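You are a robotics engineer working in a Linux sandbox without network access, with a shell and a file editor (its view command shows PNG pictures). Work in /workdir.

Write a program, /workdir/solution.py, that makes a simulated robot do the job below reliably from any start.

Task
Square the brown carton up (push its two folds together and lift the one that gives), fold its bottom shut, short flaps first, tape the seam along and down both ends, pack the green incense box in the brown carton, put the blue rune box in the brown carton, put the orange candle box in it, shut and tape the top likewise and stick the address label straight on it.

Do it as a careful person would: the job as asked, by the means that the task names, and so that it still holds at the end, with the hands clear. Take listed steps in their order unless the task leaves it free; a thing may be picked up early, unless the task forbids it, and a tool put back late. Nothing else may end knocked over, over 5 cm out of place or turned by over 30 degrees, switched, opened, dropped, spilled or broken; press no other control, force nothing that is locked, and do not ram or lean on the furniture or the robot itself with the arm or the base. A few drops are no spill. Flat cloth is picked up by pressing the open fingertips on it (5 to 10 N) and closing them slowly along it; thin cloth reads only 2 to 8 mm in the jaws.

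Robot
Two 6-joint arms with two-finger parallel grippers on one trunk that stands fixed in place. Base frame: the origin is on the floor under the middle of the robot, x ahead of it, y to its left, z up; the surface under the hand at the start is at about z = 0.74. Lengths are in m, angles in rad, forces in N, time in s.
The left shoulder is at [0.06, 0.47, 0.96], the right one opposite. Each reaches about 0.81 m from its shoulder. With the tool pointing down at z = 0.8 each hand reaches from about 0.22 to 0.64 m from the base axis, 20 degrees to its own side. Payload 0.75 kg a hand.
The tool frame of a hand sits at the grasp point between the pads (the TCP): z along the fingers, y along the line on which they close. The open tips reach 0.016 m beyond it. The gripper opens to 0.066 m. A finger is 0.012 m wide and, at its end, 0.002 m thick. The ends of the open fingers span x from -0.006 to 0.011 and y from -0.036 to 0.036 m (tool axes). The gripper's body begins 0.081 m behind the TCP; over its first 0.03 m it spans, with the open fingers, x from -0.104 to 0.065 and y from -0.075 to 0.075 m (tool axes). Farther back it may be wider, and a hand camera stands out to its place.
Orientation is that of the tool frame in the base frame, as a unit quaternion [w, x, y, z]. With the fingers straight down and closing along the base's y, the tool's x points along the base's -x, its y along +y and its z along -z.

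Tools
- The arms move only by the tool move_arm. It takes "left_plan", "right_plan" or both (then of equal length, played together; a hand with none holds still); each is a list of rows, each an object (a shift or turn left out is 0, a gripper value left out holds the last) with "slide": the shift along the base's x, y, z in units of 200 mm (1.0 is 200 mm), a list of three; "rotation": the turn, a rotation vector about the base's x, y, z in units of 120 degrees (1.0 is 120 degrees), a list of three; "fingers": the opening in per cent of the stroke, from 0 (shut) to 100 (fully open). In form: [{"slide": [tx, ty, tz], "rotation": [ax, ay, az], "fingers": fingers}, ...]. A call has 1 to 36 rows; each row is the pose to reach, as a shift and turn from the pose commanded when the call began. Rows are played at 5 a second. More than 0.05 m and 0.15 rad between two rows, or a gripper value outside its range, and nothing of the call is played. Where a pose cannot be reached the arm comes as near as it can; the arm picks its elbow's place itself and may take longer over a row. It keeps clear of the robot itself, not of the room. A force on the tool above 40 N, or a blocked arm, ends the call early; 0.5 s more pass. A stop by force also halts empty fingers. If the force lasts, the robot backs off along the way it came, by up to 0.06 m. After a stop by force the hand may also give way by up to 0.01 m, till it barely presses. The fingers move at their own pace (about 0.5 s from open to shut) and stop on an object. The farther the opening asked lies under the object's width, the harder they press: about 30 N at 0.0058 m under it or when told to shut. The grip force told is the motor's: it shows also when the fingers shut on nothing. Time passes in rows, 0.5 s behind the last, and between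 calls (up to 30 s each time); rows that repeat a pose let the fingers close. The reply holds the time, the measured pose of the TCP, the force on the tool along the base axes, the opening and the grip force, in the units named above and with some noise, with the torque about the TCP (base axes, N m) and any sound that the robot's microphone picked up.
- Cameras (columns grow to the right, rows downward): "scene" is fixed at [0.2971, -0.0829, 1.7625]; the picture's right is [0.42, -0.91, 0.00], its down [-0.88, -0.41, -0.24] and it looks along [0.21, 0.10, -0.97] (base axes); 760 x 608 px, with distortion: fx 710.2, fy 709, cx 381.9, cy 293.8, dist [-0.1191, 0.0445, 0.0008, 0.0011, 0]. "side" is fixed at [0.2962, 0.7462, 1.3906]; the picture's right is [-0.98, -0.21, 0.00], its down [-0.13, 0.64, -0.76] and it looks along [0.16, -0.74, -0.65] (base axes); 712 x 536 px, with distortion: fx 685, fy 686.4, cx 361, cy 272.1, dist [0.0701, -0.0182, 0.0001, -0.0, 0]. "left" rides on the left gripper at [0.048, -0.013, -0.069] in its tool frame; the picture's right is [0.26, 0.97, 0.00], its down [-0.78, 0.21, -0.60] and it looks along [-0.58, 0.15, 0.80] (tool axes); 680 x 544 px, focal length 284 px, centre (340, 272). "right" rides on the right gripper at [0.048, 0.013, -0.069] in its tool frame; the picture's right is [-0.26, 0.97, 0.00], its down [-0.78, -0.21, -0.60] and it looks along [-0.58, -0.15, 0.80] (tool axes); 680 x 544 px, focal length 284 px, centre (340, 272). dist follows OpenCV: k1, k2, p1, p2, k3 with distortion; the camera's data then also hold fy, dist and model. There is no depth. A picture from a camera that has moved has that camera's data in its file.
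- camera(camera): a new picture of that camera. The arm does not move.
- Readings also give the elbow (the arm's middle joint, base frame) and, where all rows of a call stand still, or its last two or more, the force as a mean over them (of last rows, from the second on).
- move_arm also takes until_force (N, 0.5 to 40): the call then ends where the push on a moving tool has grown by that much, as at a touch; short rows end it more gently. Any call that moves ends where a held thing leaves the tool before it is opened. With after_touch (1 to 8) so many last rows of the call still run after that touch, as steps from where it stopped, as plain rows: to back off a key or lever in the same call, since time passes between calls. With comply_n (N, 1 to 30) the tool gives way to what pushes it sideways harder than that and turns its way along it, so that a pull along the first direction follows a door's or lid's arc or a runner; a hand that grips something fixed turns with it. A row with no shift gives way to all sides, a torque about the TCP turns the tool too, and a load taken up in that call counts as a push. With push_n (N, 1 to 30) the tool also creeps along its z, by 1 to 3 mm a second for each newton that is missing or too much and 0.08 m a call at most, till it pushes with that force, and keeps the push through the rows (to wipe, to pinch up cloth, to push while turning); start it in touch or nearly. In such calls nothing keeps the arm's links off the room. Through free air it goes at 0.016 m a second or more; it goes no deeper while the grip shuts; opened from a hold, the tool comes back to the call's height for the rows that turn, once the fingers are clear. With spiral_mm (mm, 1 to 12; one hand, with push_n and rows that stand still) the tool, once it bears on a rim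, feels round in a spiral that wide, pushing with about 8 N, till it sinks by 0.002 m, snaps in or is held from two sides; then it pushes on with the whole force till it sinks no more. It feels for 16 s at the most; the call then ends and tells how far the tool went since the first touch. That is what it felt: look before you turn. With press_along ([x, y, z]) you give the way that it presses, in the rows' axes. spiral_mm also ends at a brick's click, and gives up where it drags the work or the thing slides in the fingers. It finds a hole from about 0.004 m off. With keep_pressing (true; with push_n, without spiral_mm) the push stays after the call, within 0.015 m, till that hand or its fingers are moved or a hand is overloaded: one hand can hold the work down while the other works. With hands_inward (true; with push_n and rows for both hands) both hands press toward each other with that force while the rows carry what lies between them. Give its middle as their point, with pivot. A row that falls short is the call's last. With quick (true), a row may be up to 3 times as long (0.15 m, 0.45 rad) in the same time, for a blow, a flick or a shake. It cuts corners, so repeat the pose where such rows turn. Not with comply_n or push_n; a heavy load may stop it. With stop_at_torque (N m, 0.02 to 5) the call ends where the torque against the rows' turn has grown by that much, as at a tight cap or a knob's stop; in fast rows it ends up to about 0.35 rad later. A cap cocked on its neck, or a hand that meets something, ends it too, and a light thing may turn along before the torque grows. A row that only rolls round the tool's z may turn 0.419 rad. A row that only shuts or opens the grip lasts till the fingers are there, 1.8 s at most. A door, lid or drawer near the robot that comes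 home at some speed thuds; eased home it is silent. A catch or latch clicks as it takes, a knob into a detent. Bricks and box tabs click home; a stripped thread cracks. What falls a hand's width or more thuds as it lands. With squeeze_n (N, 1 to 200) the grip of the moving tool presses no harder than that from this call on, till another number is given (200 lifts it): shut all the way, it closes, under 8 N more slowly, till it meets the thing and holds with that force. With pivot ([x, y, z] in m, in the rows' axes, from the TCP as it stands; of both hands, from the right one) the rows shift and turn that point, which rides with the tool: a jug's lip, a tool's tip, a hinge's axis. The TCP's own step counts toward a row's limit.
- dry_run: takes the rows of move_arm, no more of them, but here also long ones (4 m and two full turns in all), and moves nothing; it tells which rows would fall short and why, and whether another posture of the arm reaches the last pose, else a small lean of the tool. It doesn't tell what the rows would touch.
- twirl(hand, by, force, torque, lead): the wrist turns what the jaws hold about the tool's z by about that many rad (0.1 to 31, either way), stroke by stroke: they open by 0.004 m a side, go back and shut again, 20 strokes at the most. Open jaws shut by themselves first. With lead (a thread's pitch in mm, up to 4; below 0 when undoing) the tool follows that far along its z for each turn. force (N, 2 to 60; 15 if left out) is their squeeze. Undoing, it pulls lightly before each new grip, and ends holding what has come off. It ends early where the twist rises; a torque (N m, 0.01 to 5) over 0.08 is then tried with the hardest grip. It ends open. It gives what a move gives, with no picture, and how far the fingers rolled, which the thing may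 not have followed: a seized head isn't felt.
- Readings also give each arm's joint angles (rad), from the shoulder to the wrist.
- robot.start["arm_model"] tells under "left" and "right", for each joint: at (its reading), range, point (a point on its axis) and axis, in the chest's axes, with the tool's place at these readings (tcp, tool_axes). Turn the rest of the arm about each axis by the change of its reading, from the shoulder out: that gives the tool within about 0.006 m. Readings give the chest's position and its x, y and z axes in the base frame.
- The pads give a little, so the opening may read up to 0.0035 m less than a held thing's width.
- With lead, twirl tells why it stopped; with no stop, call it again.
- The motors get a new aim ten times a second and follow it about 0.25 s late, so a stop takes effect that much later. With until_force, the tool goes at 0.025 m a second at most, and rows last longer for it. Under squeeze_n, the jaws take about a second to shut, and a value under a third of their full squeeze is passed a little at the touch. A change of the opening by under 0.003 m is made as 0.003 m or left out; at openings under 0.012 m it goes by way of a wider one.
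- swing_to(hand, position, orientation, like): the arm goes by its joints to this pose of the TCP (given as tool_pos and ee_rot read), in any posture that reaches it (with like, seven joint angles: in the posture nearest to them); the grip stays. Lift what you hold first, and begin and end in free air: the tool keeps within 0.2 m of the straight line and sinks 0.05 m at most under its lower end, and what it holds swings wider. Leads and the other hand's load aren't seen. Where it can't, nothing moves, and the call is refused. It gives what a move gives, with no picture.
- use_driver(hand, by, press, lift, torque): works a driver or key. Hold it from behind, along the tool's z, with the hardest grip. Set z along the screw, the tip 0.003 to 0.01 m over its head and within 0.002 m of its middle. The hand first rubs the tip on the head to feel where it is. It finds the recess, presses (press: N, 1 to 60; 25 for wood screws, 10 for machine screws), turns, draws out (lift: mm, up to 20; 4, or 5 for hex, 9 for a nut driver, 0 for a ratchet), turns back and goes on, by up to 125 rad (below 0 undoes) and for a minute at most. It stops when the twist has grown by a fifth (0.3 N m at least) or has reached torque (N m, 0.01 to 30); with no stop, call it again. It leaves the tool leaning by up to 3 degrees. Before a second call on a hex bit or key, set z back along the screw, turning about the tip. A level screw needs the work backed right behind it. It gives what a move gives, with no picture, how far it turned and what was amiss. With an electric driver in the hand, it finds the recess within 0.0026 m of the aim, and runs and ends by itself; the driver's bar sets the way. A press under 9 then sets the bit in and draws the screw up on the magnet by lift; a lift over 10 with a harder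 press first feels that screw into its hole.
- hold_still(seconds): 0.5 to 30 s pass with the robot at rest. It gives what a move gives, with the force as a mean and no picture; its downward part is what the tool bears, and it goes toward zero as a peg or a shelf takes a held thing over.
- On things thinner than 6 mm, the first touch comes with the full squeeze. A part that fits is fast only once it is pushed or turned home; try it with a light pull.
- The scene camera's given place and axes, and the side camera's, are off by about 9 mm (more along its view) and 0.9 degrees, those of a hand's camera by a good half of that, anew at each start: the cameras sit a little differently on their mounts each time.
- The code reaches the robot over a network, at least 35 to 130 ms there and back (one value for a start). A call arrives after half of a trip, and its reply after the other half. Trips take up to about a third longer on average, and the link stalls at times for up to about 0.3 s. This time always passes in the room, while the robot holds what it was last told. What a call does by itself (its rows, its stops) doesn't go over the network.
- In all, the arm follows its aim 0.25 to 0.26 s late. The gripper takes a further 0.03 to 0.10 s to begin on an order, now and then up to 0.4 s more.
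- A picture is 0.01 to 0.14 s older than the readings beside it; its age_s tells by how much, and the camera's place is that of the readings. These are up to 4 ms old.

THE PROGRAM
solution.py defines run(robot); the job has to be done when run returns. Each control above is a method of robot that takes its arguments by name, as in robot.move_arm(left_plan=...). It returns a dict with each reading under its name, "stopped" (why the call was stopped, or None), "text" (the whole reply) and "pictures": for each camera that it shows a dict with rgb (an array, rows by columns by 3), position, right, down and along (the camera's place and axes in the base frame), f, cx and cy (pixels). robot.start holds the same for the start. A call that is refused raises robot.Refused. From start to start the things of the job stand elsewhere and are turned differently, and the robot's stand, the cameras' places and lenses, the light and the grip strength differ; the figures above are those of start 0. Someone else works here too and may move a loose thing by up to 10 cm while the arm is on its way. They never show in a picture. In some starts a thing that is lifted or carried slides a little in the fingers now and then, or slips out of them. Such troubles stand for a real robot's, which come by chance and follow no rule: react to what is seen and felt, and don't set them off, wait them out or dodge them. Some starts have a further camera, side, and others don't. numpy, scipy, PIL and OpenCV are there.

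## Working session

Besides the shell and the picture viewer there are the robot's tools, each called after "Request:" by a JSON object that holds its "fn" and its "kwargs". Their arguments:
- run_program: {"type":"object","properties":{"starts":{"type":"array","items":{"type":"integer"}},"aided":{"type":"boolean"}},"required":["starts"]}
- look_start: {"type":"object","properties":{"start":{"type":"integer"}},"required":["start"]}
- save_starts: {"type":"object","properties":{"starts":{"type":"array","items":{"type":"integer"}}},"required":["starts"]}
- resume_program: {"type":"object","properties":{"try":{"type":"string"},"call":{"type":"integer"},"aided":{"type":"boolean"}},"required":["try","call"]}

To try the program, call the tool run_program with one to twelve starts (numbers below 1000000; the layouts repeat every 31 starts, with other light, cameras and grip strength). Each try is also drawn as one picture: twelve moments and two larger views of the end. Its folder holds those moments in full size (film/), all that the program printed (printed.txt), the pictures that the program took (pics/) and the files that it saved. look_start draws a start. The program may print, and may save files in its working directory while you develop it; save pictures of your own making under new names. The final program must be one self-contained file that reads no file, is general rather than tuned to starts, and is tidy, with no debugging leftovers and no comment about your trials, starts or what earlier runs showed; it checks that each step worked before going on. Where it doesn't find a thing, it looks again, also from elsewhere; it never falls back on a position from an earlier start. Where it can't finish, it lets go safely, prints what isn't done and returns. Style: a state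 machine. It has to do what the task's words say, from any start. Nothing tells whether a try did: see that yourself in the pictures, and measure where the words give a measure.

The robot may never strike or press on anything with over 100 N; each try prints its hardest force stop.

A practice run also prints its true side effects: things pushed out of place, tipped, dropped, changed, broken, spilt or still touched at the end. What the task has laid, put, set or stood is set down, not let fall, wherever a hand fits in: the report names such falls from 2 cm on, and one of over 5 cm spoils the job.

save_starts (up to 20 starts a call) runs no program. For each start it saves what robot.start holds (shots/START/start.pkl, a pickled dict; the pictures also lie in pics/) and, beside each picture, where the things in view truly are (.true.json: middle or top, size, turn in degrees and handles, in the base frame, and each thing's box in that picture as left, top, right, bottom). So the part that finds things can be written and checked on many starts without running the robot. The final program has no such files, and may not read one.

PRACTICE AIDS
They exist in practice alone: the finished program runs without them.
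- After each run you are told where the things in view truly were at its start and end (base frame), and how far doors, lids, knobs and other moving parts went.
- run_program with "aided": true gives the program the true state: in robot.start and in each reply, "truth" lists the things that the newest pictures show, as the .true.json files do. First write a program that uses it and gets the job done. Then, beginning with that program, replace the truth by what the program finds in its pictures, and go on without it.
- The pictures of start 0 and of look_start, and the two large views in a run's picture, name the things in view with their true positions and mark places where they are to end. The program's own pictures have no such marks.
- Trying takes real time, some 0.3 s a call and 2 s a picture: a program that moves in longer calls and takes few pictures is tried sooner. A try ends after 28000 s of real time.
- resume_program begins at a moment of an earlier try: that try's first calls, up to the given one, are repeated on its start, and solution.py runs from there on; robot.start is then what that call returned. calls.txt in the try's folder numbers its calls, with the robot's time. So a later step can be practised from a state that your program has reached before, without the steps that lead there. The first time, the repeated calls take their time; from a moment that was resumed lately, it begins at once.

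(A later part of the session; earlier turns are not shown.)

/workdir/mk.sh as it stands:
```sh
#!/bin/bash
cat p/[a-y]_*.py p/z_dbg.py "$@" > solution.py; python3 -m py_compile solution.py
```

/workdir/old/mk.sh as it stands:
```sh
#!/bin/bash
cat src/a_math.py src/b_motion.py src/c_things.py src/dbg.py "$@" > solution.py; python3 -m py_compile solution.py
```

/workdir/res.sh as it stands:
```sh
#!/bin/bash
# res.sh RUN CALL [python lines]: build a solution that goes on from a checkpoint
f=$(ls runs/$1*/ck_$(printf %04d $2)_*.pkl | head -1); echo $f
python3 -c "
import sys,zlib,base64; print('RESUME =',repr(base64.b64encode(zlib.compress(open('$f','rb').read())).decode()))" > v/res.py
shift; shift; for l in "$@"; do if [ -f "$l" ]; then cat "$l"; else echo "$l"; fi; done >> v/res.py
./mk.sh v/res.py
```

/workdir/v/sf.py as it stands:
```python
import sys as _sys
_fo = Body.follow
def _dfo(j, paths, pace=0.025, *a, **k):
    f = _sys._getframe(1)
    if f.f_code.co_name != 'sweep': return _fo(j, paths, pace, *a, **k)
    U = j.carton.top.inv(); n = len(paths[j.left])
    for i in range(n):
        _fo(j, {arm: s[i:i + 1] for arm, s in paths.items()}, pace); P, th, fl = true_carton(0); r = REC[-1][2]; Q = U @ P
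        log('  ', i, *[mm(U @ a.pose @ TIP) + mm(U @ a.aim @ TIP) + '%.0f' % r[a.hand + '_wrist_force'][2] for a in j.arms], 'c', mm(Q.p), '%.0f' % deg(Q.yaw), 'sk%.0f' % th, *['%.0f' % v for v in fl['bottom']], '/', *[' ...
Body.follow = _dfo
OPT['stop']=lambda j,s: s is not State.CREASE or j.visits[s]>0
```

```bash
cd /workdir && cat p/d_motion.py p/e_plan.py p/z_dbg.py
```

```text
# ------------------------------------------------------------------ motion

class Arm(Limb):
    """One soft arm: where it is, where it is meant to be, and the command that takes it there."""

    def __init__(self, hand, side):
        super().__init__(side)
        self.hand, self.told = hand, Limb(side)                                         # as the robot believes it to be
        self.offsets = Guess(np.zeros(6), np.radians([0.8, 0.5, 0.5, 2.5, 1.6, 2.2]))   # true angles less readings
        self.camera = Camera(hand, self)
        self.read = self.goal = self.asked = self.sent = None
        self.adrift = True              # whether the robot's command may differ from the one sent
        self.rub = np.zeros(6)          # the side on which each joint's friction bears
        self.trim = np.zeros(6)         # what feedback has added to the command
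        self.force = np.zeros(3)        # with which it is pushing
        self.width = 0.0
        self.thing = self.grasp = self.held = self.load = None
        self.origin = None              # the pose in which it took what it holds
        self.carry(None)

    def carry(self, thing, grasp=Pose()):
        """Note what the hand holds, if anything, and that thing's pose in the tool frame."""
        self.thing, self.grasp = thing, grasp
        self.held = thing and thing.balls(grasp)
        self.load = (thing.weight * Z, grasp @ thing.balance) if thing else (np.zeros(3), TIP)

    def take(self, reply):
        q = np.delete(np.array(reply[self.hand + "_joint angles"], float), 2)
        tool, J = self.told.jacobian(q)
        self.read = q + np.linalg.pinv(J[:3], 0.05) @ (np.array(reply[self.hand + "_tool_pos"]) - tool.p)
        self.width = reply[self.hand + "_gripper_width"]

    def restart(self, reply):
        """The robot has put its command where the arm stands."""
        self.sent = Pose(reply[self.hand + "_tool_pos"], from_quat(reply[self.hand + "_ee_rot"]))
        self.goal, self.asked, self.adrift = self.q, self.read, True
        self.rub, self.trim, self.force = np.zeros(6), np.zeros(6), np.zeros(3)

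    @property
    def q(self):
        return self.read + self.offsets.value

    @property
    def pose(self):
        return self.fk(self.q)

    @property
    def aim(self):
        return self.fk(self.goal)

    def balls(self, postures=None, opening=None):
        postures = self.q[None] if postures is None else postures
        return self.cover(postures, self.width if opening is None else opening, self.held)

    def command(self, q, step=None):
        """The posture to ask for so that the arm goes to posture q, bearing its load and pushing as the step says."""
        self.rub = np.clip(self.rub + (q - self.goal) / 0.002, -1, 1)
        self.goal, self.force = q, step.force if step else np.zeros(3)
        sag, friction = self.sag_and_friction(q)
        lead = sag + friction * self.rub + self.trim
        tool, J = self.jacobian(q)
        for force, point in (self.load, (self.force, step.at if step else TIP)):
            lead = lead + J.T @ np.r_[force, np.cross(tool.R @ point, force)] / STIFFNESS
        return np.clip(q - self.offsets.value + lead, LIMITS[:, 0] + 0.003, LIMITS[:, 1] - 0.003)


class Step:
    """A pose on a tool path, with the force to push with at a point of the tool."""

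    def __init__(self, pose, force=(0, 0, 0), at=TIP):
        self.pose, self.force, self.at = pose, np.array(force, float), at

    def moved(self, shift):
        return Step(self.pose.moved(shift))

    def backed(self, distance):
        return Step(self.pose.backed(distance))

    def toward(self, other, t):
        point = Pose(other.at)
        pose = (self.pose @ point).toward(other.pose @ point, t) @ point.inv()
        return Step(pose, self.force + (other.force - self.force) * t, other.at)

    def rows_to(self, other, pace):
        shift, turn = self.pose.gap(other.pose)
        return math.ceil(max(1, shift / pace, turn / min(0.14, pace * 12), norm(other.force - self.force) / 2.6) - 0.05)


def touch(frame, point, axes, at=TIP, force=(0, 0, 0)):
    """The step that puts a point of the tool on a point of a frame; axes and force are given in that frame too."""
    return Step(frame @ Pose(point - axes @ at, axes), frame.R @ force, at)


def filled(steps, parts):
    """The steps after the first, each reached in its number of parts."""
    return [start.toward(end, (i + 1) / n) if i + 1 < n else end
            for start, end, n in zip(steps, steps[1:], parts) for i in range(n)]


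def rows_between(arm, start, end):
    """Into how many rows a move between two postures has to be cut."""
    n = max(1, math.ceil(np.abs(end - start).max() / 0.14))
    while True:
        tool = arm.fk(np.linspace(start, end, n + 1))
        shift = np.linalg.norm(np.diff(tool.p, axis=0), axis=1).max()
        turn = np.arccos(np.clip(((tool.R[1:] * tool.R[:-1]).sum(axis=(1, 2)) - 1) / 2, -1, 1)).max()
        worst = max(shift / 0.044, turn / 0.135)
        if worst <= 1:
            return n
        n = max(n + 1, math.ceil(n * worst))


class Body:
    """Both arms and the cameras, in true (calibrated) coordinates."""

    def __init__(self, robot):
        self.robot = robot
        self.arms = self.left, self.right = Arm("left", 1), Arm("right", -1)
        self.scene = Camera("scene")
        self.heard = ""
        for arm in self.arms:
            arm.take(robot.start)
            arm.restart(robot.start)
            View(arm.camera, robot.start["pictures"][arm.hand], self.arms)

    def other(self, arm):
        return self.left if arm is self.right else self.right

    def call(self, name, **arguments):
        try:
            reply = getattr(self.robot, name)(**arguments)
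        except self.robot.Refused as refusal:
            raise Trouble(f"{name} was refused: {refusal}") from None
        if "left_tool_pos" in reply:
            for arm in self.arms:
                arm.take(reply)
        self.heard += str(reply.get("heard") or "")
        return reply

    def listen(self):
        """What has been heard since this was last asked."""
        heard, self.heard = self.heard, ""
        return heard

    def picture(self, camera):
        return View(camera, self.call("camera", camera=camera.name)["pictures"][camera.name], self.arms)

    def check(self, reply, arms):
        fault = reply["stopped"] or next((key for key in reply if "out of reach" in key), None)
        if fault:
            for arm in arms:
                arm.restart(reply)
            raise Trouble(fault)

    def swing(self, arm, q, halvings=2):
        """Go to a posture by the joints, in shorter swings if need be; this also fixes what the command is."""
        start, asked = arm.goal, arm.command(q)
        pose = arm.told.fk(asked)
        try:
            reply = self.call("swing_to", hand=arm.hand, position=pose.p.tolist(), orientation=to_quat(pose.R),
                              like=np.insert(asked, 2, 0).tolist())
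        except Trouble:
            arm.goal = start
            if not halvings:
                raise
            for posture in ((start + q) / 2, q):
                self.swing(arm, posture, halvings - 1)
        else:
            arm.asked, arm.sent, arm.adrift = asked, pose, False
            self.check(reply, [arm])

    def resume(self, arm):
        """At the start and after a stop, the command is only roughly known; a small swing upwards fixes it."""
        if arm.adrift:
            self.swing(arm, arm.goal - vec(0, 0.03, 0, 0, 0, 0))

    def play(self, plans, opening=None, **options):
        """Play lists of (posture, step), one for each arm, together."""
        rows = {arm: [] for arm in plans}
        for i in range(max(len(plan) for plan in plans.values())):
            asked = {arm: arm.command(*plan[min(i, len(plan) - 1)]) for arm, plan in plans.items()}
            parts = max(rows_between(arm, arm.asked, asked[arm]) for arm in plans)
            for arm in plans:
                rows[arm] += [arm.told.fk(q) for q in np.linspace(arm.asked, asked[arm], parts + 1)[1:]]
                arm.asked = asked[arm]
        fingers = {} if opening is None else {"fingers": float(np.clip(opening / STROKE * 100, 0, 100))}
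        for first in range(0, len(rows[next(iter(plans))]), 36):
            arguments = dict(options)
            for arm in plans:
                base, part = arm.sent, rows[arm][first:first + 36]
                arguments[arm.hand + "_plan"] = [{"slide": ((pose.p - base.p) / 0.2).tolist(), **fingers,
                                                  "rotation": (lg(pose.R @ base.R.T) / rad(120)).tolist()} for pose in part]
                arm.sent = part[-1]
            self.check(self.call("move_arm", **arguments), plans)

    def follow(self, paths, pace=0.025, opening=None):
        """Go straight from step to step at so many metres a row; the arms' lists are equally long and run together."""
        paths = {arm: [Step(arm.aim, arm.force)] + steps for arm, steps in paths.items()}
        parts = np.max([[a.rows_to(b, pace) for a, b in zip(steps, steps[1:])] for steps in paths.values()], axis=0)
        plans = {}
        for arm, steps in paths.items():
            steps = filled(steps, parts)
            postures = arm.ik([step.pose for step in steps], np.sign(arm.goal[4]))
            if ease(np.vstack([arm.goal, postures])) < -0.12:
                raise Trouble(f"the {arm.hand} arm cannot follow its path")
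            plans[arm] = list(zip(postures, steps))
        self.play(plans, opening)

    def pass_through(self, arm, postures, opening=None):
        """Go through postures by the joints. A straight wrist is crossed by swings, as tool paths stick there."""
        fine = [q for a, b in zip([arm.goal] + postures, postures)
                for q in a + (b - a) * ramp(0, 1, 0.13 / max(np.abs(b - a).max(), 1e-6))[:, None]]
        run, crossing = [], abs(arm.goal[4]) < STRAIGHT_WRIST * 0.9
        for q in fine:
            bent = abs(q[4]) > STRAIGHT_WRIST * 0.9
            if bent and not crossing:
                run.append((q, None))
                continue
            if run:
                self.play({arm: run}, opening)
            run, crossing = [], not bent
            if bent or (np.abs(q - arm.goal).max() > 0.45 and abs(q[4]) > 0.06):
                self.swing(arm, q)
        if run or opening is not None:
            self.play({arm: run or [(arm.goal, None)]}, opening)

    def settle(self, *arms, within=0.0012):
        """In free air, take out what is left between aim and reading."""
        for _ in range(3):
            off = [arm for arm in arms
                   if norm(arm.pose @ TIP - arm.aim @ TIP) > within or arm.pose.gap(arm.aim)[1] > 0.012]
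            if not off:
                break
            for arm in off:
                error = arm.goal - arm.q
                matters = np.abs(error) > vec(1, 1, 1.5, 2.5, 2.5, 5) * 1e-3
                turning = matters & (np.sign(error) != np.sign(arm.rub))
                arm.rub = np.where(matters, np.sign(error), arm.rub)
                arm.trim = np.clip(arm.trim + np.where(turning, 0.3, 0.9) * error * matters, -0.06, 0.06)
            self.play({arm: [(arm.goal, None)] for arm in off})

    def feel(self, steps, height, point):
        """Lower hands under their steps till a point of each bears on a level top; tells how far off that reads."""
        for depth, pace in ((0.008, 0.012), (-0.007, 0.003)):
            self.follow({arm: [step.moved(Z * (height + depth - (step.pose @ point)[2]))] for arm, step in steps.items()}, pace)
            if depth > 0:
                self.settle(*steps)
        return {arm: (arm.pose @ point)[2] - height for arm in steps}

    def grip(self, arms, opening):
        self.play({arm: [(arm.goal, None)] * 2 for arm in arms}, opening)


# ------------------------------------------------------------------ planning

ROOMY = 0.04            # clearances count up to this


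def clearance(balls, solids, touchable=(), other=None):
    """For each posture, how far the balls stay from the solids and from other balls. Fingertips may meet the touchable."""
    middles, radii = balls
    room = np.full(middles.shape[:2], ROOMY)
    for solid, first in [(solid, 0) for solid in solids] + [(solid, FINGERTIPS) for solid in touchable]:
        extent = np.abs(solid.pose.R) @ solid.half + ROOMY
        near = (np.abs(middles - solid.pose.p) < extent + radii[:, None]).all(-1)
        near[:, :first] = False
        if near.any():
            room[near] = np.minimum(room[near], solid.distance(middles[near]) - radii[np.nonzero(near)[1]])
    room = room.min(1)
    if other is not None:
        for i, theirs in enumerate(np.broadcast_to(other[0], (len(middles),) + other[0].shape[1:])):
            room[i] = min(room[i], (cdist(middles[i], theirs) - radii[:, None] - other[1]).min())
    return room


def swept(balls):
    """The balls of many postures as those of one."""
    return balls[0].reshape(1, -1, 3), np.tile(balls[1], len(balls[0]))


class Way:
    """A way of doing a tool path: what made it and with which option, its steps and postures, and how well it goes."""

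    def __init__(self, make, option, price, steps, postures):
        self.make, self.option, self.price, self.steps, self.postures = make, option, price, steps, postures
        self.ease, self.room, self.merit = ease(postures), 1.0, 0.0     # room is the share of the clearance that is enough

    def anew(self):
        """Its steps for where the things are now known to be."""
        return self.make(*self.option)


def best_way(arm, make, options, room, cost=None, least=0.002, enough=0.015, bends=(1, -1)):
    """Among the tool paths make(*option), the best that the arm can follow with room(postures) to spare; else None.

    Of two that both go with ease, the one of less cost(*option) wins.
    """
    best = None
    for price, option in sorted(((cost(*option) if cost else 0, option) for option in options), key=lambda pair: pair[0]):
        if best and best.merit > 0.19 - price:
            break
        steps = make(*option)
        if any(norm(step.pose @ (-Z * HAND_LENGTH) - arm.shoulder) > UPPER_ARM + FOREARM for step in steps):
            continue
        poses = [step.pose for step in steps[:1] + filled(steps, [3] * len(steps))]
        for bend in bends:
            way = Way(make, option, price, steps, arm.ik(poses, bend))
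            way.merit = min(way.ease, 0.2) - price - 0.004 * np.abs(way.postures[0] - arm.goal).sum()
            if way.ease > 0 and (best is None or way.merit > best.merit):
                spare = room(way.postures).min()
                way.room, way.merit = spare / enough, way.merit - 25 * max(0, enough - spare)
                if spare > least and (best is None or way.merit > best.merit):
                    best = way
    return best


def merit(plan, *arguments):
    """How well the way or ways that this plan gives go, up to 1; -1 if there are none."""
    try:
        ways = plan(*arguments)
    except Trouble:
        return -1.0
    ways = [ways] if isinstance(ways, Way) else ways.values()
    return min(min(way.ease / 0.15, way.room, 1.0) for way in ways) * (1 - max(way.price for way in ways))


def best_of(options, value, cost):
    """The option whose value, which is 1 at most, less its cost is greatest; and that value."""
    best = (-np.inf, None, -1.0)
    for option in sorted(options, key=lambda option: cost(*option)):
        if best[0] > 1 - cost(*option):
            break
        worth = value(*option)
        best = max(best, (worth - cost(*option), option, worth), key=lambda entry: entry[0])
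    return best[1:]


def route(arm, goal, solids, other, opening, detours):
    """Postures, ending at the goal, between which the joints can turn evenly without meeting anything.

    The detours, each a list of postures, are tried first. The longer the search lasts, the less room will do.
    """
    start, random, caution = arm.goal, np.random.default_rng(0), 1.0
    opening = max(arm.width, opening or 0)

    def room(postures):
        return clearance(arm.balls(postures, opening), solids, (), other)

    ends = np.array([start, goal])
    tight = room(ends)
    tight = np.minimum(tight * 0.7, tight - 0.002)

    def free(a, b):
        postures = np.linspace(a, b, 2 + int((np.abs(b - a) * (14, 14, 11, 5, 6, 3)).sum() * 2))
        need = (tight + 0.03 * np.abs(postures[:, None] - ends).sum(-1)).min(1)
        return (room(postures) > np.minimum(need, np.minimum(need, 0.02) * caution)).all()

    def shortened(postures):
        """The postures after the first, less those that can be left out."""
        if len(postures) < 2:
            return []
        reach = next(i for i in range(len(postures) - 1, 0, -1) if i == 1 or free(postures[0], postures[i]))
        return [postures[reach]] + shortened(postures[reach:])

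    def leap(q, towards, wild):
        return (q + (towards - q) * random.uniform(0, 0.5) * random.integers(0, 2, 6)
                - vec(0, 0.6, 0, 0, 0, 0) * random.uniform(0.1, 1) + random.normal(0, wild, 6) * (0.3, 0.2, 0.4, 1, 0.7, 1))

    def retreat(q):
        pose = arm.fk(q).backed(random.uniform(0, 0.06)).moved(random.uniform((-0.02, -0.02, 0), (0.02, 0.02, 0.08)))
        return arm.ik([pose], np.sign(q[4]))[0]

    for vias in detours:
        if all(free(a, b) for a, b in zip([start] + vias, vias + [goal])):
            return vias + [goal]
    trees = [[[start]], [[goal]]]           # for each end, the chains of postures that lead away from it
    for attempt in range(600):
        caution, hard = np.interp(attempt, (80, 400), (1, 0.35)), attempt > 40
        for end, near, far in ((0, *trees), (1, *trees[::-1])):
            chain = near[random.integers(len(near)) if hard and attempt % 2 else 0]
            via = retreat(chain[-1]) if hard and attempt % 3 == 0 else leap(chain[-1], ends[1 - end], min(1, 0.15 + attempt / 120))
            via = np.clip(via, RANGE[:, 0], RANGE[:, 1])
            if not free(chain[-1], via):
                continue
            near.append(chain + [via])
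            for partner in far[:1] + sorted(far[1:], key=lambda chain: np.abs(chain[-1] - via).sum())[:2]:
                if free(via, partner[-1]):
                    return shortened((near[-1] + partner[::-1])[::1 - 2 * end])
    raise NoWay(f"no free way for the {arm.hand} arm")


# ---- debugging aids (development builds only)
import base64, io, pickle, time, traceback, zlib
np.set_printoptions(precision=4, suppress=True, linewidth=170)
_LOG = open('log.txt', 'w')
def log(*a): print(*a, file=_LOG); _LOG.flush()
REC, TRUTH, LIVE, CALL0, RESUME, OPT = [], {}, set(), [0], None, {'stop': None, 'side': False, 'hook': None}
def ncall(): return CALL0[0] + len(REC)
def _see(r):
    if 'truth' in r:
        LIVE.clear()
        for t in r['truth']: TRUTH[t['name']] = t; LIVE.add(t['name']); SEEN[t['name']] = ncall()
SEEN = {}
_call = Body.call
def _dcall(self, name, **kw):
    try: r = _call(self, name, **kw)
    except Trouble as e: REC.append((name, None, {})); log('  #%d' % ncall(), e); raise
    REC.append((name, kw.get('camera'), {k: v for k, v in r.items() if k not in ('pictures', 'text')}))
    _see(r)
    if r.get('stopped'): log('  #%d STOP' % ncall(), r['stopped'][:150])
    for k in r:
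        if ('reach' in k or 'hear' in k) and r[k] and str(r[k]).replace('rip', '').replace('snap', '').strip(', '): log('  #%d' % ncall(), k, r[k])
    return r
Body.call = _dcall
def tground(t, turn=0): return flat_pose(t['centre'][0], t['centre'][1], rad(t['yaw'] + turn))
def mm(v): return '(' + ','.join('%.0f' % (x * 1e3) for x in v) + ')'
def true_carton(since=0):
    T = {n: t for n, t in TRUTH.items() if n.startswith('brown carton') and 'inside' not in n}; W = ['left', 'right', 'front', 'back']
    live = [n for n in T if SEEN[n] >= ncall() - since or n in LIVE]
    if len(live) < 3: return None
    walls = sorted([n for n in T if n.endswith('wall')], key=lambda n: -SEEN[n])
    th = 90 if not walls else 180 - T[walls[0]]['now'] if 'back' in walls[0] else T[walls[0]]['now']
    c, pts, fl = Carton(), {}, {}
    for end, s in (('bottom', 1), ('top', -1)):
        fl[end] = [T.get(f'brown carton {w} {end} flap', {'now': 0})['now'] for w in W]; c.form.value[:] = [th] + fl[end]; S = c.shape()
        for i, w in enumerate(W):
            pts['brown carton' if w == 'front' else f'brown carton {w} wall'] = S[i].pose.p; pts[f'brown carton {w} {end} flap'] = S[4 + i].pose.p * (1, 1, s)
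    a, d = np.array([pts[n] for n in live]), np.array([T[n]['centre'] for n in live])
    R = Rotation.align_vectors(d - d.mean(0), a - a.mean(0))[0].as_matrix()
    return Pose(d.mean(0) - R @ a.mean(0), R) @ Pose(-X * WIDTH / 2 * math.cos(rad(th))), th, fl
def report(j, since=3):
    c = j.carton; s = f"M {mm(c.middle.p)} h{deg(c.ground.yaw):.0f} " + ' '.join('%.0f' % v for v in c.form.value); t = true_carton(since)
    if t:
        P, th, fl = t; tilt = deg(math.acos(min(1, np.abs(P.R[2]).max()))); f = fl['top' if c.bottom_shut else 'bottom']; o = fl['bottom' if c.bottom_shut else 'top']
        if c.bottom_shut: f = [f[0], f[1], f[3], f[2]]
        s += f" | T d{mm(c.middle.p - P.p)} dh{deg(wrap(c.ground.yaw - P.yaw)):.1f} tilt{tilt:.0f} {th:.0f} " + ' '.join('%.0f' % v for v in f) + ' / ' + ' '.join('%.0f' % v for v in o)
    return s
def st(a): return f"{a.hand[0]} tip{mm(a.pose @ TIP)} err{mm(a.pose @ TIP - a.aim @ TIP)} w{a.width * 1e3:.1f}"
def _wrap(cls, name, after):
    f = getattr(cls, name)
    def g(self, *a, **k):
        r = f(self, *a, **k); after(self, r, *a, **k); return r
    setattr(cls, name, g)
SHARES = []
_wrap(Cell, 'track', lambda j, r, th, *a, **k: SHARES.append(r))
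_wrap(Cell, 'confirm', lambda j, r, th, *a: NOTES.append('cf%.2f' % SHARES[-1]))
_wrap(Cell, 'watch', lambda j, r, **k: NOTES.append('w%.2f' % SHARES[-1]))
_wrap(Body, 'feel', lambda j, r, *a: NOTES.append('feel' + mm(r.values())))
_agree = agreement
def agreement(*a, **k):
    r = _agree(*a, **k); AG[:] = [r]; return r
AG = [0]
def gun_error(j):
    t, c = TRUTH.get('red tape gun'), true_carton(3)
    if j.right.thing is not j.gun or 'red tape gun' not in LIVE or not c: return ''
    M = j.carton.middle.inv() @ j.right.pose @ j.right.grasp; P = c[0].inv()
    if j.carton.bottom_shut: P = Pose(R=Rx(math.pi)) @ P
    dc, dh = M @ vec(-0.141, 0.05, 0) - P @ vec(*t['centre']), M @ vec(-0.235, 0.032, 0) - P @ vec(*t['handles'][0]); return mm(dc + (dc - dh) * 1.5)
_wrap(TapeWork, 'regrasp', lambda j, r, a, *k: NOTES.append('rg%.2f/%.0f' % (AG[0], deg(lg(a.grasp.R @ Rx(math.pi))[1])) + gun_error(j)))
_wrap(TapeWork, 'tape_shows', lambda j, r, *a: NOTES.append(''.join('?' if x != x else '#' if x > TAPE_SHOWS else '.' for x in r) + '%.2f' % np.nanmin(np.r_[r, 9])))
_wrap(TapeWork, 'tape', lambda j, r, *a: NOTES.append('OK' if r else 'FLAWED'))
NOTES = []
def rel(j, name, pose):
    t, c = TRUTH.get(name), true_carton(3)
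    if not t or not c or name not in LIVE: return name[:5] + '?'
    P = c[0] @ Pose(R=Rx(math.pi)); return f"{name[:5]}{mm(P.inv() @ vec(*t['centre']))}{wrap(t['yaw'] - deg(P.yaw), 90):.0f}"
_wrap(PackWork, 'stow', lambda j, r, a: NOTES.append('tr%.2f ' % SHARES[-1] + ' '.join(rel(j, b.name, None) for b in list(j.carton.contents)[-1:])))
_wrap(PackWork, 'label_is_on', lambda j, r: NOTES.append(f"{r} tr{SHARES[-1]:.2f} " + rel(j, 'address label', None) + ' M%.1f' % deg(wrap(j.label.pose.yaw - j.carton.ground.yaw, math.pi))))
_wrap(PackWork, 'stick', lambda j, r: NOTES.append(f"tr{SHARES[-1]:.2f} {j.label_hold}"))
_wrap(TapeWork, 'take', lambda j, r, a, *k: NOTES.append('w%.1f' % (a.width * 1e3)))
_wrap(TapeWork, 'put_gun_back', lambda j, r: NOTES.append('tr%.2f' % SHARES[-1]))
class _P(pickle.Pickler):
    def persistent_id(s, o):
        if o is s.robot: return 'robot'
        if isinstance(o, type) and globals().get(o.__name__) is o and o.__module__ == Pose.__module__: return o.__name__
class _U(pickle.Unpickler):
    def persistent_load(s, n): return s.robot if n == 'robot' else globals()[n]
def checkpoint(j, name):
    with open('ck_%04d_%s.pkl' % (ncall(), name), 'wb') as f: p = _P(f, 4); p.robot = j.robot; p.dump((ncall(), {k: v for k, v in j.__dict__.items() if not callable(v)}, TRUTH, SEEN))
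_do = Job.do
class Halt(BaseException): pass
def _ddo(self, state):
    if OPT['stop'] and OPT['stop'](self, state): checkpoint(self, state.name); raise Halt
    checkpoint(self, state.name); n = ncall(); NOTES.clear()
    try: _do(self, state)
    except Trouble as e:
        tb = traceback.extract_tb(e.__traceback__); log(f'{n} {state.name} TROUBLE #{ncall()} {e}', [f.name for f in tb[1:] if f.name not in ('g', 'do', '<lambda>')][-3:], *NOTES, 'last%.2f' % (SHARES or [0])[-1], report(self)); raise
    log(f'{n} {state.name}', *NOTES, report(self))
Job.do = _ddo
def side(j):
    try: j.call('camera', camera='side')
    except Trouble: j.call('camera', camera='scene')
def restore(robot):
    u = _U(io.BytesIO(zlib.decompress(base64.b64decode(RESUME)))); u.robot = robot; n, d, T, S = u.load(); CALL0[0] = n; TRUTH.update(T); SEEN.update(S)
    class Blank:
        start = None
    j = Job.__new__(Job); keep = Body.__init__; Body.__init__ = lambda s, r: None; Job.__init__(j, robot); Body.__init__ = keep; j.__dict__.update(d)
    for old, new in zip([j.gun, j.feeder, j.leaflet] + j.boxes, [make_gun(), make_feeder(), make_leaflet()] + []): old.parts = new.parts
    return j
def run(robot):
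    _see(robot.start); j = restore(robot) if RESUME else Job(robot)
    try: (OPT['hook'] or Job.run)(j)
    except Halt: pass
    except Exception: log(traceback.format_exc())
    finally: checkpoint(j, 'END'); pickle.dump(({k: v for k, v in robot.start.items() if k not in ('pictures', 'text')}, REC), open('rec.pkl', 'wb')); log('calls', ncall(), 'cpu %.0f' % time.process_time())
```

```bash
cd /workdir && sed -i 's/j.visits\[s\]>0/j.visits[s]>1/' v/sf.py && ./res.sh 107_start207 217 v/sf.py && grep -E "^[0-9]+ (STAND|TRUE_UP|BEND|SHORT_FLAPS|LONG_FLAPS|CREASE|TURN)" runs/107_start207/log.txt | cut -c1-200
```

```text
runs/107_start207/ck_0217_CREASE.pkl
97 STAND cf0.79 w0.96 M (420,0,866) h90 86 -8 -8 -1 1 | T d(3,0,-0) dh-0.4 tilt0 86 -8 -8 1 0 / 0 -0 0 0
119 TRUE_UP cf0.83 w0.95 M (420,-2,866) h91 88 -8 -10 -0 1 | T d(3,0,-0) dh-0.1 tilt0 89 -8 -8 1 0 / 0 -0 0 0
141 BEND cf0.94 w0.85 M (421,-3,866) h91 88 31 32 -0 1 | T d(2,-1,-0) dh-1.0 tilt0 89 30 31 1 0 / 0 -0 2 1
153 SHORT_FLAPS cf0.81 w0.89 M (425,-2,866) h90 87 54 53 -0 1 | T d(3,-0,-0) dh-0.0 tilt0 87 52 50 1 -1 / 0 -0 1 0
166 SHORT_FLAPS cf0.87 w0.84 M (424,5,866) h90 87 61 67 -0 1 | T d(2,0,-0) dh-0.5 tilt0 87 59 65 -1 -1 / 0 -0 0 0
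179 LONG_FLAPS cf0.67 w0.76 M (423,13,866) h91 90 87 87 35 23 | T d(2,-0,0) dh-1.0 tilt0 90 85 85 36 23 / 0 -0 1 1
217 CREASE TROUBLE #231 the carton is not as expected ['crease_long_flaps', 'watch'] cf0.95 last0.66 M (424,14,866) h91 90 87 87 45 45 | T d(58,8,-0) dh-3.9 tilt2 89 87 86 41 29 / 0 -0 2 -1
240 TURN cf0.82 w0.88 M (418,-0,866) h91 90 87 87 39 30 | T d(2,-0,-0) dh0.0 tilt0 89 87 86 41 28 / 0 -0 -1 2
255 CREASE TROUBLE #269 the carton is not as expected ['crease_long_flaps', 'watch'] cf0.89 last0.41 M (419,-0,866) h90 90 87 87 45 45 | T d(58,3,2) dh-1.6 tilt3 88 88 88 45 31 / 0 0 2 -1
278 TURN cf0.67 w0.80 M (418,-4,866) h91 90 87 87 40 36 | T d(2,-2,0) dh-0.1 tilt0 87 89 88 45 31 / 0 0 -0 2
293 CREASE cf0.83 w0.84 M (404,-2,866) h93 90 87 87 50 47 | T d(0,-1,0) dh-0.3 tilt0 88 89 88 48 45 / 0 0 2 -0
307 TURN cf0.77 w0.86 M (451,-66,866) h124 90 87 87 50 47 | T d(-0,3,0) dh-0.3 tilt0 87 89 89 48 45 / 0 0 1 -0
417 TURN cf0.87 w0.84 M (419,-6,866) h91 90 90 90 90 90 | T d(1,-3,0) dh-0.4 tilt0 87 90 90 90 90 / 0 0 1 0
449 STAND cf0.72 w0.92 M (416,-3,793) h90 90 -8 -7 -1 3 | T d(3,1,0) dh0.1 tilt0 88 -8 -7 0 1 / 90 90 90 90
607 SHORT_FLAPS cf0.86 w0.83 M (415,-10,793) h86 90 61 61 -40 -37 | T d(2,-1,1) dh-0.2 tilt0 88 61 60 -39 -37 / 90 90 90 90
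621 LONG_FLAPS cf0.84 w0.77 M (413,-10,793) h87 90 87 87 30 21 | T d(1,-3,1) dh-0.1 tilt0 88 88 88 29 23 / 90 90 90 90
660 LONG_FLAPS cf0.85 w0.78 M (413,-8,793) h87 90 87 87 30 24 | T d(1,-1,1) dh-0.2 tilt0 88 88 88 29 25 / 90 90 90 90
701 CREASE cf0.97 w0.80 M (409,-6,793) h89 90 87 87 47 45 | T d(1,-1,1) dh-0.1 tilt0 88 88 88 45 45 / 90 90 90 90
714 TURN cf0.88 w0.84 M (454,-72,793) h122 90 87 87 47 45 | T d(1,-2,1) dh-0.3 tilt0 88 88 88 45 45 / 90 90 90 90
832 TURN cf0.93 w0.84 M (459,-5,793) h120 90 90 90 90 90 | T d(2,-1,1) dh0.0 tilt0 88 90 90 90 90 / 90 90 90 90
```

Request:
{"fn": "resume_program", "kwargs": {"try": "107_start207", "call": 217, "aided": true}}

```text
start 207: the program ran to its end; ended at 384 s after 0 calls; force stops 0; side effects: none; picture: runs/109_start207/film.png
truly, at the start (base frame, m): brown carton middle [0.459, -0.001, 0.742], turned -104.0 degrees; green incense box middle [0.598, 0.285, 0.762], turned 91.0 degrees; brown carton inside top [0.416, 0.009, 0.818], turned -104.0 degrees; blue rune box middle [0.38, -0.369, 0.765], turned -92.0 degrees; orange candle box middle [0.479, -0.35, 0.774], turned -81.0 degrees; address label middle [0.463, 0.29, 0.824], turned 88.0 degrees; label feeder middle [0.437, 0.291, 0.786], turned 88.0 degrees; brown carton left bottom flap middle [0.385, 0.053, 0.748], turned to 0.0 degrees (shut 90.0, open 0.0); brown carton front bottom flap middle [0.373, 0.02, 0.742], turned to 0.0 degrees (shut 90.0, open 0.0); order board middle [0.498, 0.289, 0.744], turned 88.0 degrees; brown carton left wall middle [0.468, 0.033, 0.748], turned to 2.0 degrees (shut 90.0, open 0.0); brown carton back bottom flap middle [0.337, -0.125, 0.751], turned to 0.0 degrees (shut 90.0,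 open 0.0); brown carton right bottom flap middle [0.332, -0.16, 0.744], turned to -0.0 degrees (shut 90.0, open 0.0); brown carton back wall middle [0.423, -0.147, 0.751], turned to 178.0 degrees (shut 90.0, open 0.0); brown carton right wall middle [0.414, -0.181, 0.744], turned to 2.0 degrees (shut 90.0, open 0.0); brown carton left top flap middle [0.55, 0.012, 0.748], turned to 0.0 degrees (shut 90.0, open 0.0)
truly, at the end (base frame, m): brown carton middle [0.344, 0.01, 0.866], turned -88.0 degrees; green incense box middle [0.598, 0.285, 0.762], turned 91.0 degrees; brown carton inside top [0.421, 0.013, 0.911], turned -88.0 degrees; blue rune box middle [0.38, -0.369, 0.765], turned -92.0 degrees; orange candle box middle [0.479, -0.35, 0.774], turned -81.0 degrees; address label middle [0.463, 0.29, 0.824], turned 88.0 degrees; brown carton left bottom flap middle [0.419, 0.087, 0.916], turned to 85.4 degrees (shut 90.0, open 0.0); brown carton right bottom flap middle [0.424, -0.06, 0.916], turned to 85.4 degrees (shut 90.0, open 0.0); brown carton left wall middle [0.417, 0.125, 0.866], turned to 89.9 degrees (shut 90.0, open 0.0); brown carton front bottom flap middle [0.367, 0.011, 0.948], turned to 35.9 degrees (shut 90.0, open 0.0); brown carton right wall middle [0.425, -0.098, 0.866], turned to 89.9 degrees (shut 90.0, open 0.0); brown carton back bottom flap middle [0.483, 0.016, 0.952], turned to 23.4 degrees (shut 90.0, open 0.0); label feeder middle [0.437, 0.291, 0.786], turned 88.0 degrees; brown carton left top flap middle [0.417, 0.125, 0.782], turned to 0.0 degrees (shut 90.0, open 0.0); brown carton right top flap middle [0.425, -0.098, 0.782], turned to -0.0 degrees (shut 90.0, open 0.0); brown carton back wall middle [0.498, 0.016, 0.866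], turned to 90.1 degrees (shut 90.0, open 0.0)
truly, parts that move: brown carton left bottom flap turns from 90 (shut) to 0 (open) degrees: 0 at the start, 0 to 85.4 on the way, 85.4 at the end; brown carton front bottom flap turns from 90 (shut) to 0 (open) degrees: 0 at the start, 0 to 35.9 on the way, 35.9 at the end; brown carton left wall turns from 90 (shut) to 0 (open) degrees: 2 at the start, 2 to 89.9 on the way, 89.9 at the end; brown carton back bottom flap turns from 90 (shut) to 0 (open) degrees: 0 at the start, 0 to 23.4 on the way, 23.4 at the end; brown carton right bottom flap turns from 90 (shut) to 0 (open) degrees: -0 at the start, -0 to 85.4 on the way, 85.4 at the end; brown carton back wall turns from 90 (shut) to 0 (open) degrees: 178 at the start, 90.1 to 178 on the way, 90.1 at the end; brown carton right wall turns from 90 (shut) to 0 (open) degrees: 2 at the start, 2 to 89.9 on the way, 89.9 at the end; brown carton left top flap turns from 90 (shut) to 0 (open) degrees: 0 at the start, 0 to 0 on the way, 0 at the end
```

```bash
cd /workdir && sed -i 's/j.visits\[s\]>1/j.visits[s]>2/' v/sf.py && ./res.sh 107_start207 217 v/sf.py
```

```text
runs/107_start207/ck_0217_CREASE.pkl
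```

Request:
{"fn": "resume_program", "kwargs": {"try": "107_start207", "call": 217, "aided": true}}

```text
start 207: the program ran to its end; ended at 408 s after 27 calls; force stops 0; side effects: none; picture: runs/110_start207/film.png
truly, at the start (base frame, m): brown carton middle [0.459, -0.001, 0.742], turned -104.0 degrees; green incense box middle [0.598, 0.285, 0.762], turned 91.0 degrees; brown carton inside top [0.416, 0.009, 0.818], turned -104.0 degrees; blue rune box middle [0.38, -0.369, 0.765], turned -92.0 degrees; orange candle box middle [0.479, -0.35, 0.774], turned -81.0 degrees; address label middle [0.463, 0.29, 0.824], turned 88.0 degrees; label feeder middle [0.437, 0.291, 0.786], turned 88.0 degrees; brown carton left bottom flap middle [0.385, 0.053, 0.748], turned to 0.0 degrees (shut 90.0, open 0.0); brown carton front bottom flap middle [0.373, 0.02, 0.742], turned to 0.0 degrees (shut 90.0, open 0.0); order board middle [0.498, 0.289, 0.744], turned 88.0 degrees; brown carton left wall middle [0.468, 0.033, 0.748], turned to 2.0 degrees (shut 90.0, open 0.0); brown carton back bottom flap middle [0.337, -0.125, 0.751], turned to 0.0 degrees (shut 90.0, open 0.0); brown carton right bottom flap middle [0.332, -0.16, 0.744], turned to -0.0 degrees (shut 90.0, open 0.0); brown carton back wall middle [0.423, -0.147, 0.751], turned to 178.0 degrees (shut 90.0, open 0.0); brown carton right wall middle [0.414, -0.181, 0.744], turned to 2.0 degrees (shut 90.0, open 0.0); brown carton left top flap middle [0.55, 0.012, 0.748], turned to 0.0 degrees (shut 90.0, open 0.0)
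truly, at the end (base frame, m): brown carton middle [0.286, 0.005, 0.866], turned -84.0 degrees; green incense box middle [0.598, 0.285, 0.762], turned 91.0 degrees; brown carton inside top [0.362, 0.013, 0.911], turned -84.0 degrees; blue rune box middle [0.38, -0.369, 0.765], turned -92.0 degrees; orange candle box middle [0.479, -0.35, 0.774], turned -81.0 degrees; address label middle [0.463, 0.29, 0.824], turned 88.0 degrees; brown carton right bottom flap middle [0.371, -0.062, 0.915], turned to 87.1 degrees (shut 90.0, open 0.0); brown carton left bottom flap middle [0.354, 0.085, 0.915], turned to 88.0 degrees (shut 90.0, open 0.0); brown carton right wall middle [0.374, -0.1, 0.866], turned to 88.3 degrees (shut 90.0, open 0.0); brown carton left wall middle [0.351, 0.123, 0.866], turned to 88.3 degrees (shut 90.0, open 0.0); brown carton front bottom flap middle [0.312, 0.008, 0.944], turned to 44.8 degrees (shut 90.0, open 0.0); brown carton back bottom flap middle [0.42, 0.015, 0.95], turned to 29.8 degrees (shut 90.0, open 0.0); label feeder middle [0.437, 0.291, 0.786], turned 88.0 degrees; brown carton back wall middle [0.439, 0.017, 0.866], turned to 91.7 degrees (shut 90.0, open 0.0); brown carton right top flap middle [0.374, -0.1, 0.782], turned to -0.0 degrees (shut 90.0, open 0.0); brown carton left top flap middle [0.351, 0.123, 0.782], turned to 0.0 degrees (shut 90.0, open 0.0)
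truly, parts that move: brown carton left bottom flap turns from 90 (shut) to 0 (open) degrees: 0 at the start, 0 to 89.6 on the way, 88 at the end; brown carton front bottom flap turns from 90 (shut) to 0 (open) degrees: 0 at the start, 0 to 89.1 on the way, 44.8 at the end; brown carton left wall turns from 90 (shut) to 0 (open) degrees: 2 at the start, 2 to 89.9 on the way, 88.3 at the end; brown carton back bottom flap turns from 90 (shut) to 0 (open) degrees: 0 at the start, 0 to 59.5 on the way, 29.8 at the end; brown carton right bottom flap turns from 90 (shut) to 0 (open) degrees: -0 at the start, -0 to 89.6 on the way, 87.1 at the end; brown carton back wall turns from 90 (shut) to 0 (open) degrees: 178 at the start, 90.1 to 178 on the way, 91.7 at the end; brown carton right wall turns from 90 (shut) to 0 (open) degrees: 2 at the start, 2 to 89.9 on the way, 88.3 at the end; brown carton left top flap turns from 90 (shut) to 0 (open) degrees: 0 at the start, 0 to 0 on the way, 0 at the end
```

```bash
cd /workdir && cat $(ls -d runs/*/ | sort | tail -1)/log.txt | cut -c1-200
```

```text
   0 (22,-62,57)(23,-59,56)2 (-23,62,57)(-23,59,56)1 c (-1,3,-51) 1 sk90 85 85 36 23 / 1 1
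   1 (23,-54,53)(23,-50,52)0 (-24,52,53)(-23,50,52)1 c (-1,5,-51) 1 sk90 85 85 36 24 / 1 1
   2 (24,-45,50)(23,-41,47)-0 (-23,46,48)(-23,41,47)1 c (-1,9,-51) 2 sk90 86 86 40 30 / 1 1
   3 (24,-40,47)(23,-34,40)3 (-22,39,42)(-23,34,40)2 c (-1,9,-51) 2 sk90 87 87 50 36 / 1 1
   4 (24,-34,42)(23,-28,32)4 (-21,32,35)(-23,28,32)4 c (-1,9,-50) 2 sk90 88 88 59 44 / 1 1
   5 (25,-32,36)(23,-23,23)6 (-23,25,27)(-23,23,23)4 c (-1,10,-51) 2 sk90 88 88 70 50 / 2 -0
   6 (25,-30,30)(23,-20,14)10 (-22,22,20)(-23,20,14)7 c (-1,10,-51) 2 sk90 89 89 77 57 / 2 -1
   7 (24,-31,17)(23,-19,4)12 (-23,22,6)(-23,19,4)6 c (-1,28,-52) 2 sk90 90 90 89 58 / 14 -4
   8 (25,-35,14)(23,-19,-6)15 (-23,20,5)(-23,19,-6)12 c (-1,28,-51) 3 sk90 90 90 88 59 / 11 -3
   9 (29,-42,11)(23,-21,-15)17 (-22,20,5)(-23,21,-15)17 c (-1,27,-51) 3 sk90 90 90 89 60 / 10 -2
   10 (29,-38,12)(23,-19,-8)6 (-22,22,6)(-23,19,-8)-0 c (-1,32,-51) 4 sk90 90 90 88 46 / 11 -4
   11 (26,-28,19)(23,-21,18)-5 (-23,23,23)(-23,21,18)-2 c (-3,40,-50) 8 sk88 89 88 69 31 / 2 -1
   12 (24,-36,40)(23,-33,39)-2 (-24,35,44)(-23,33,39)-1 c (-4,41,-51) 8 sk88 88 87 50 30 / 2 -1
   13 (23,-53,54)(23,-51,53)-1 (-23,53,55)(-23,51,53)-2 c (-4,42,-51) 7 sk88 88 87 46 30 / 2 -1
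217 CREASE cf0.95 w0.46 M (372,11,866) h92 90 87 87 34 41 | T d(7,0,0) dh-4.6 tilt2 88 88 87 45 30 / 0 -0 2 -1
calls 244 cpu 9
```

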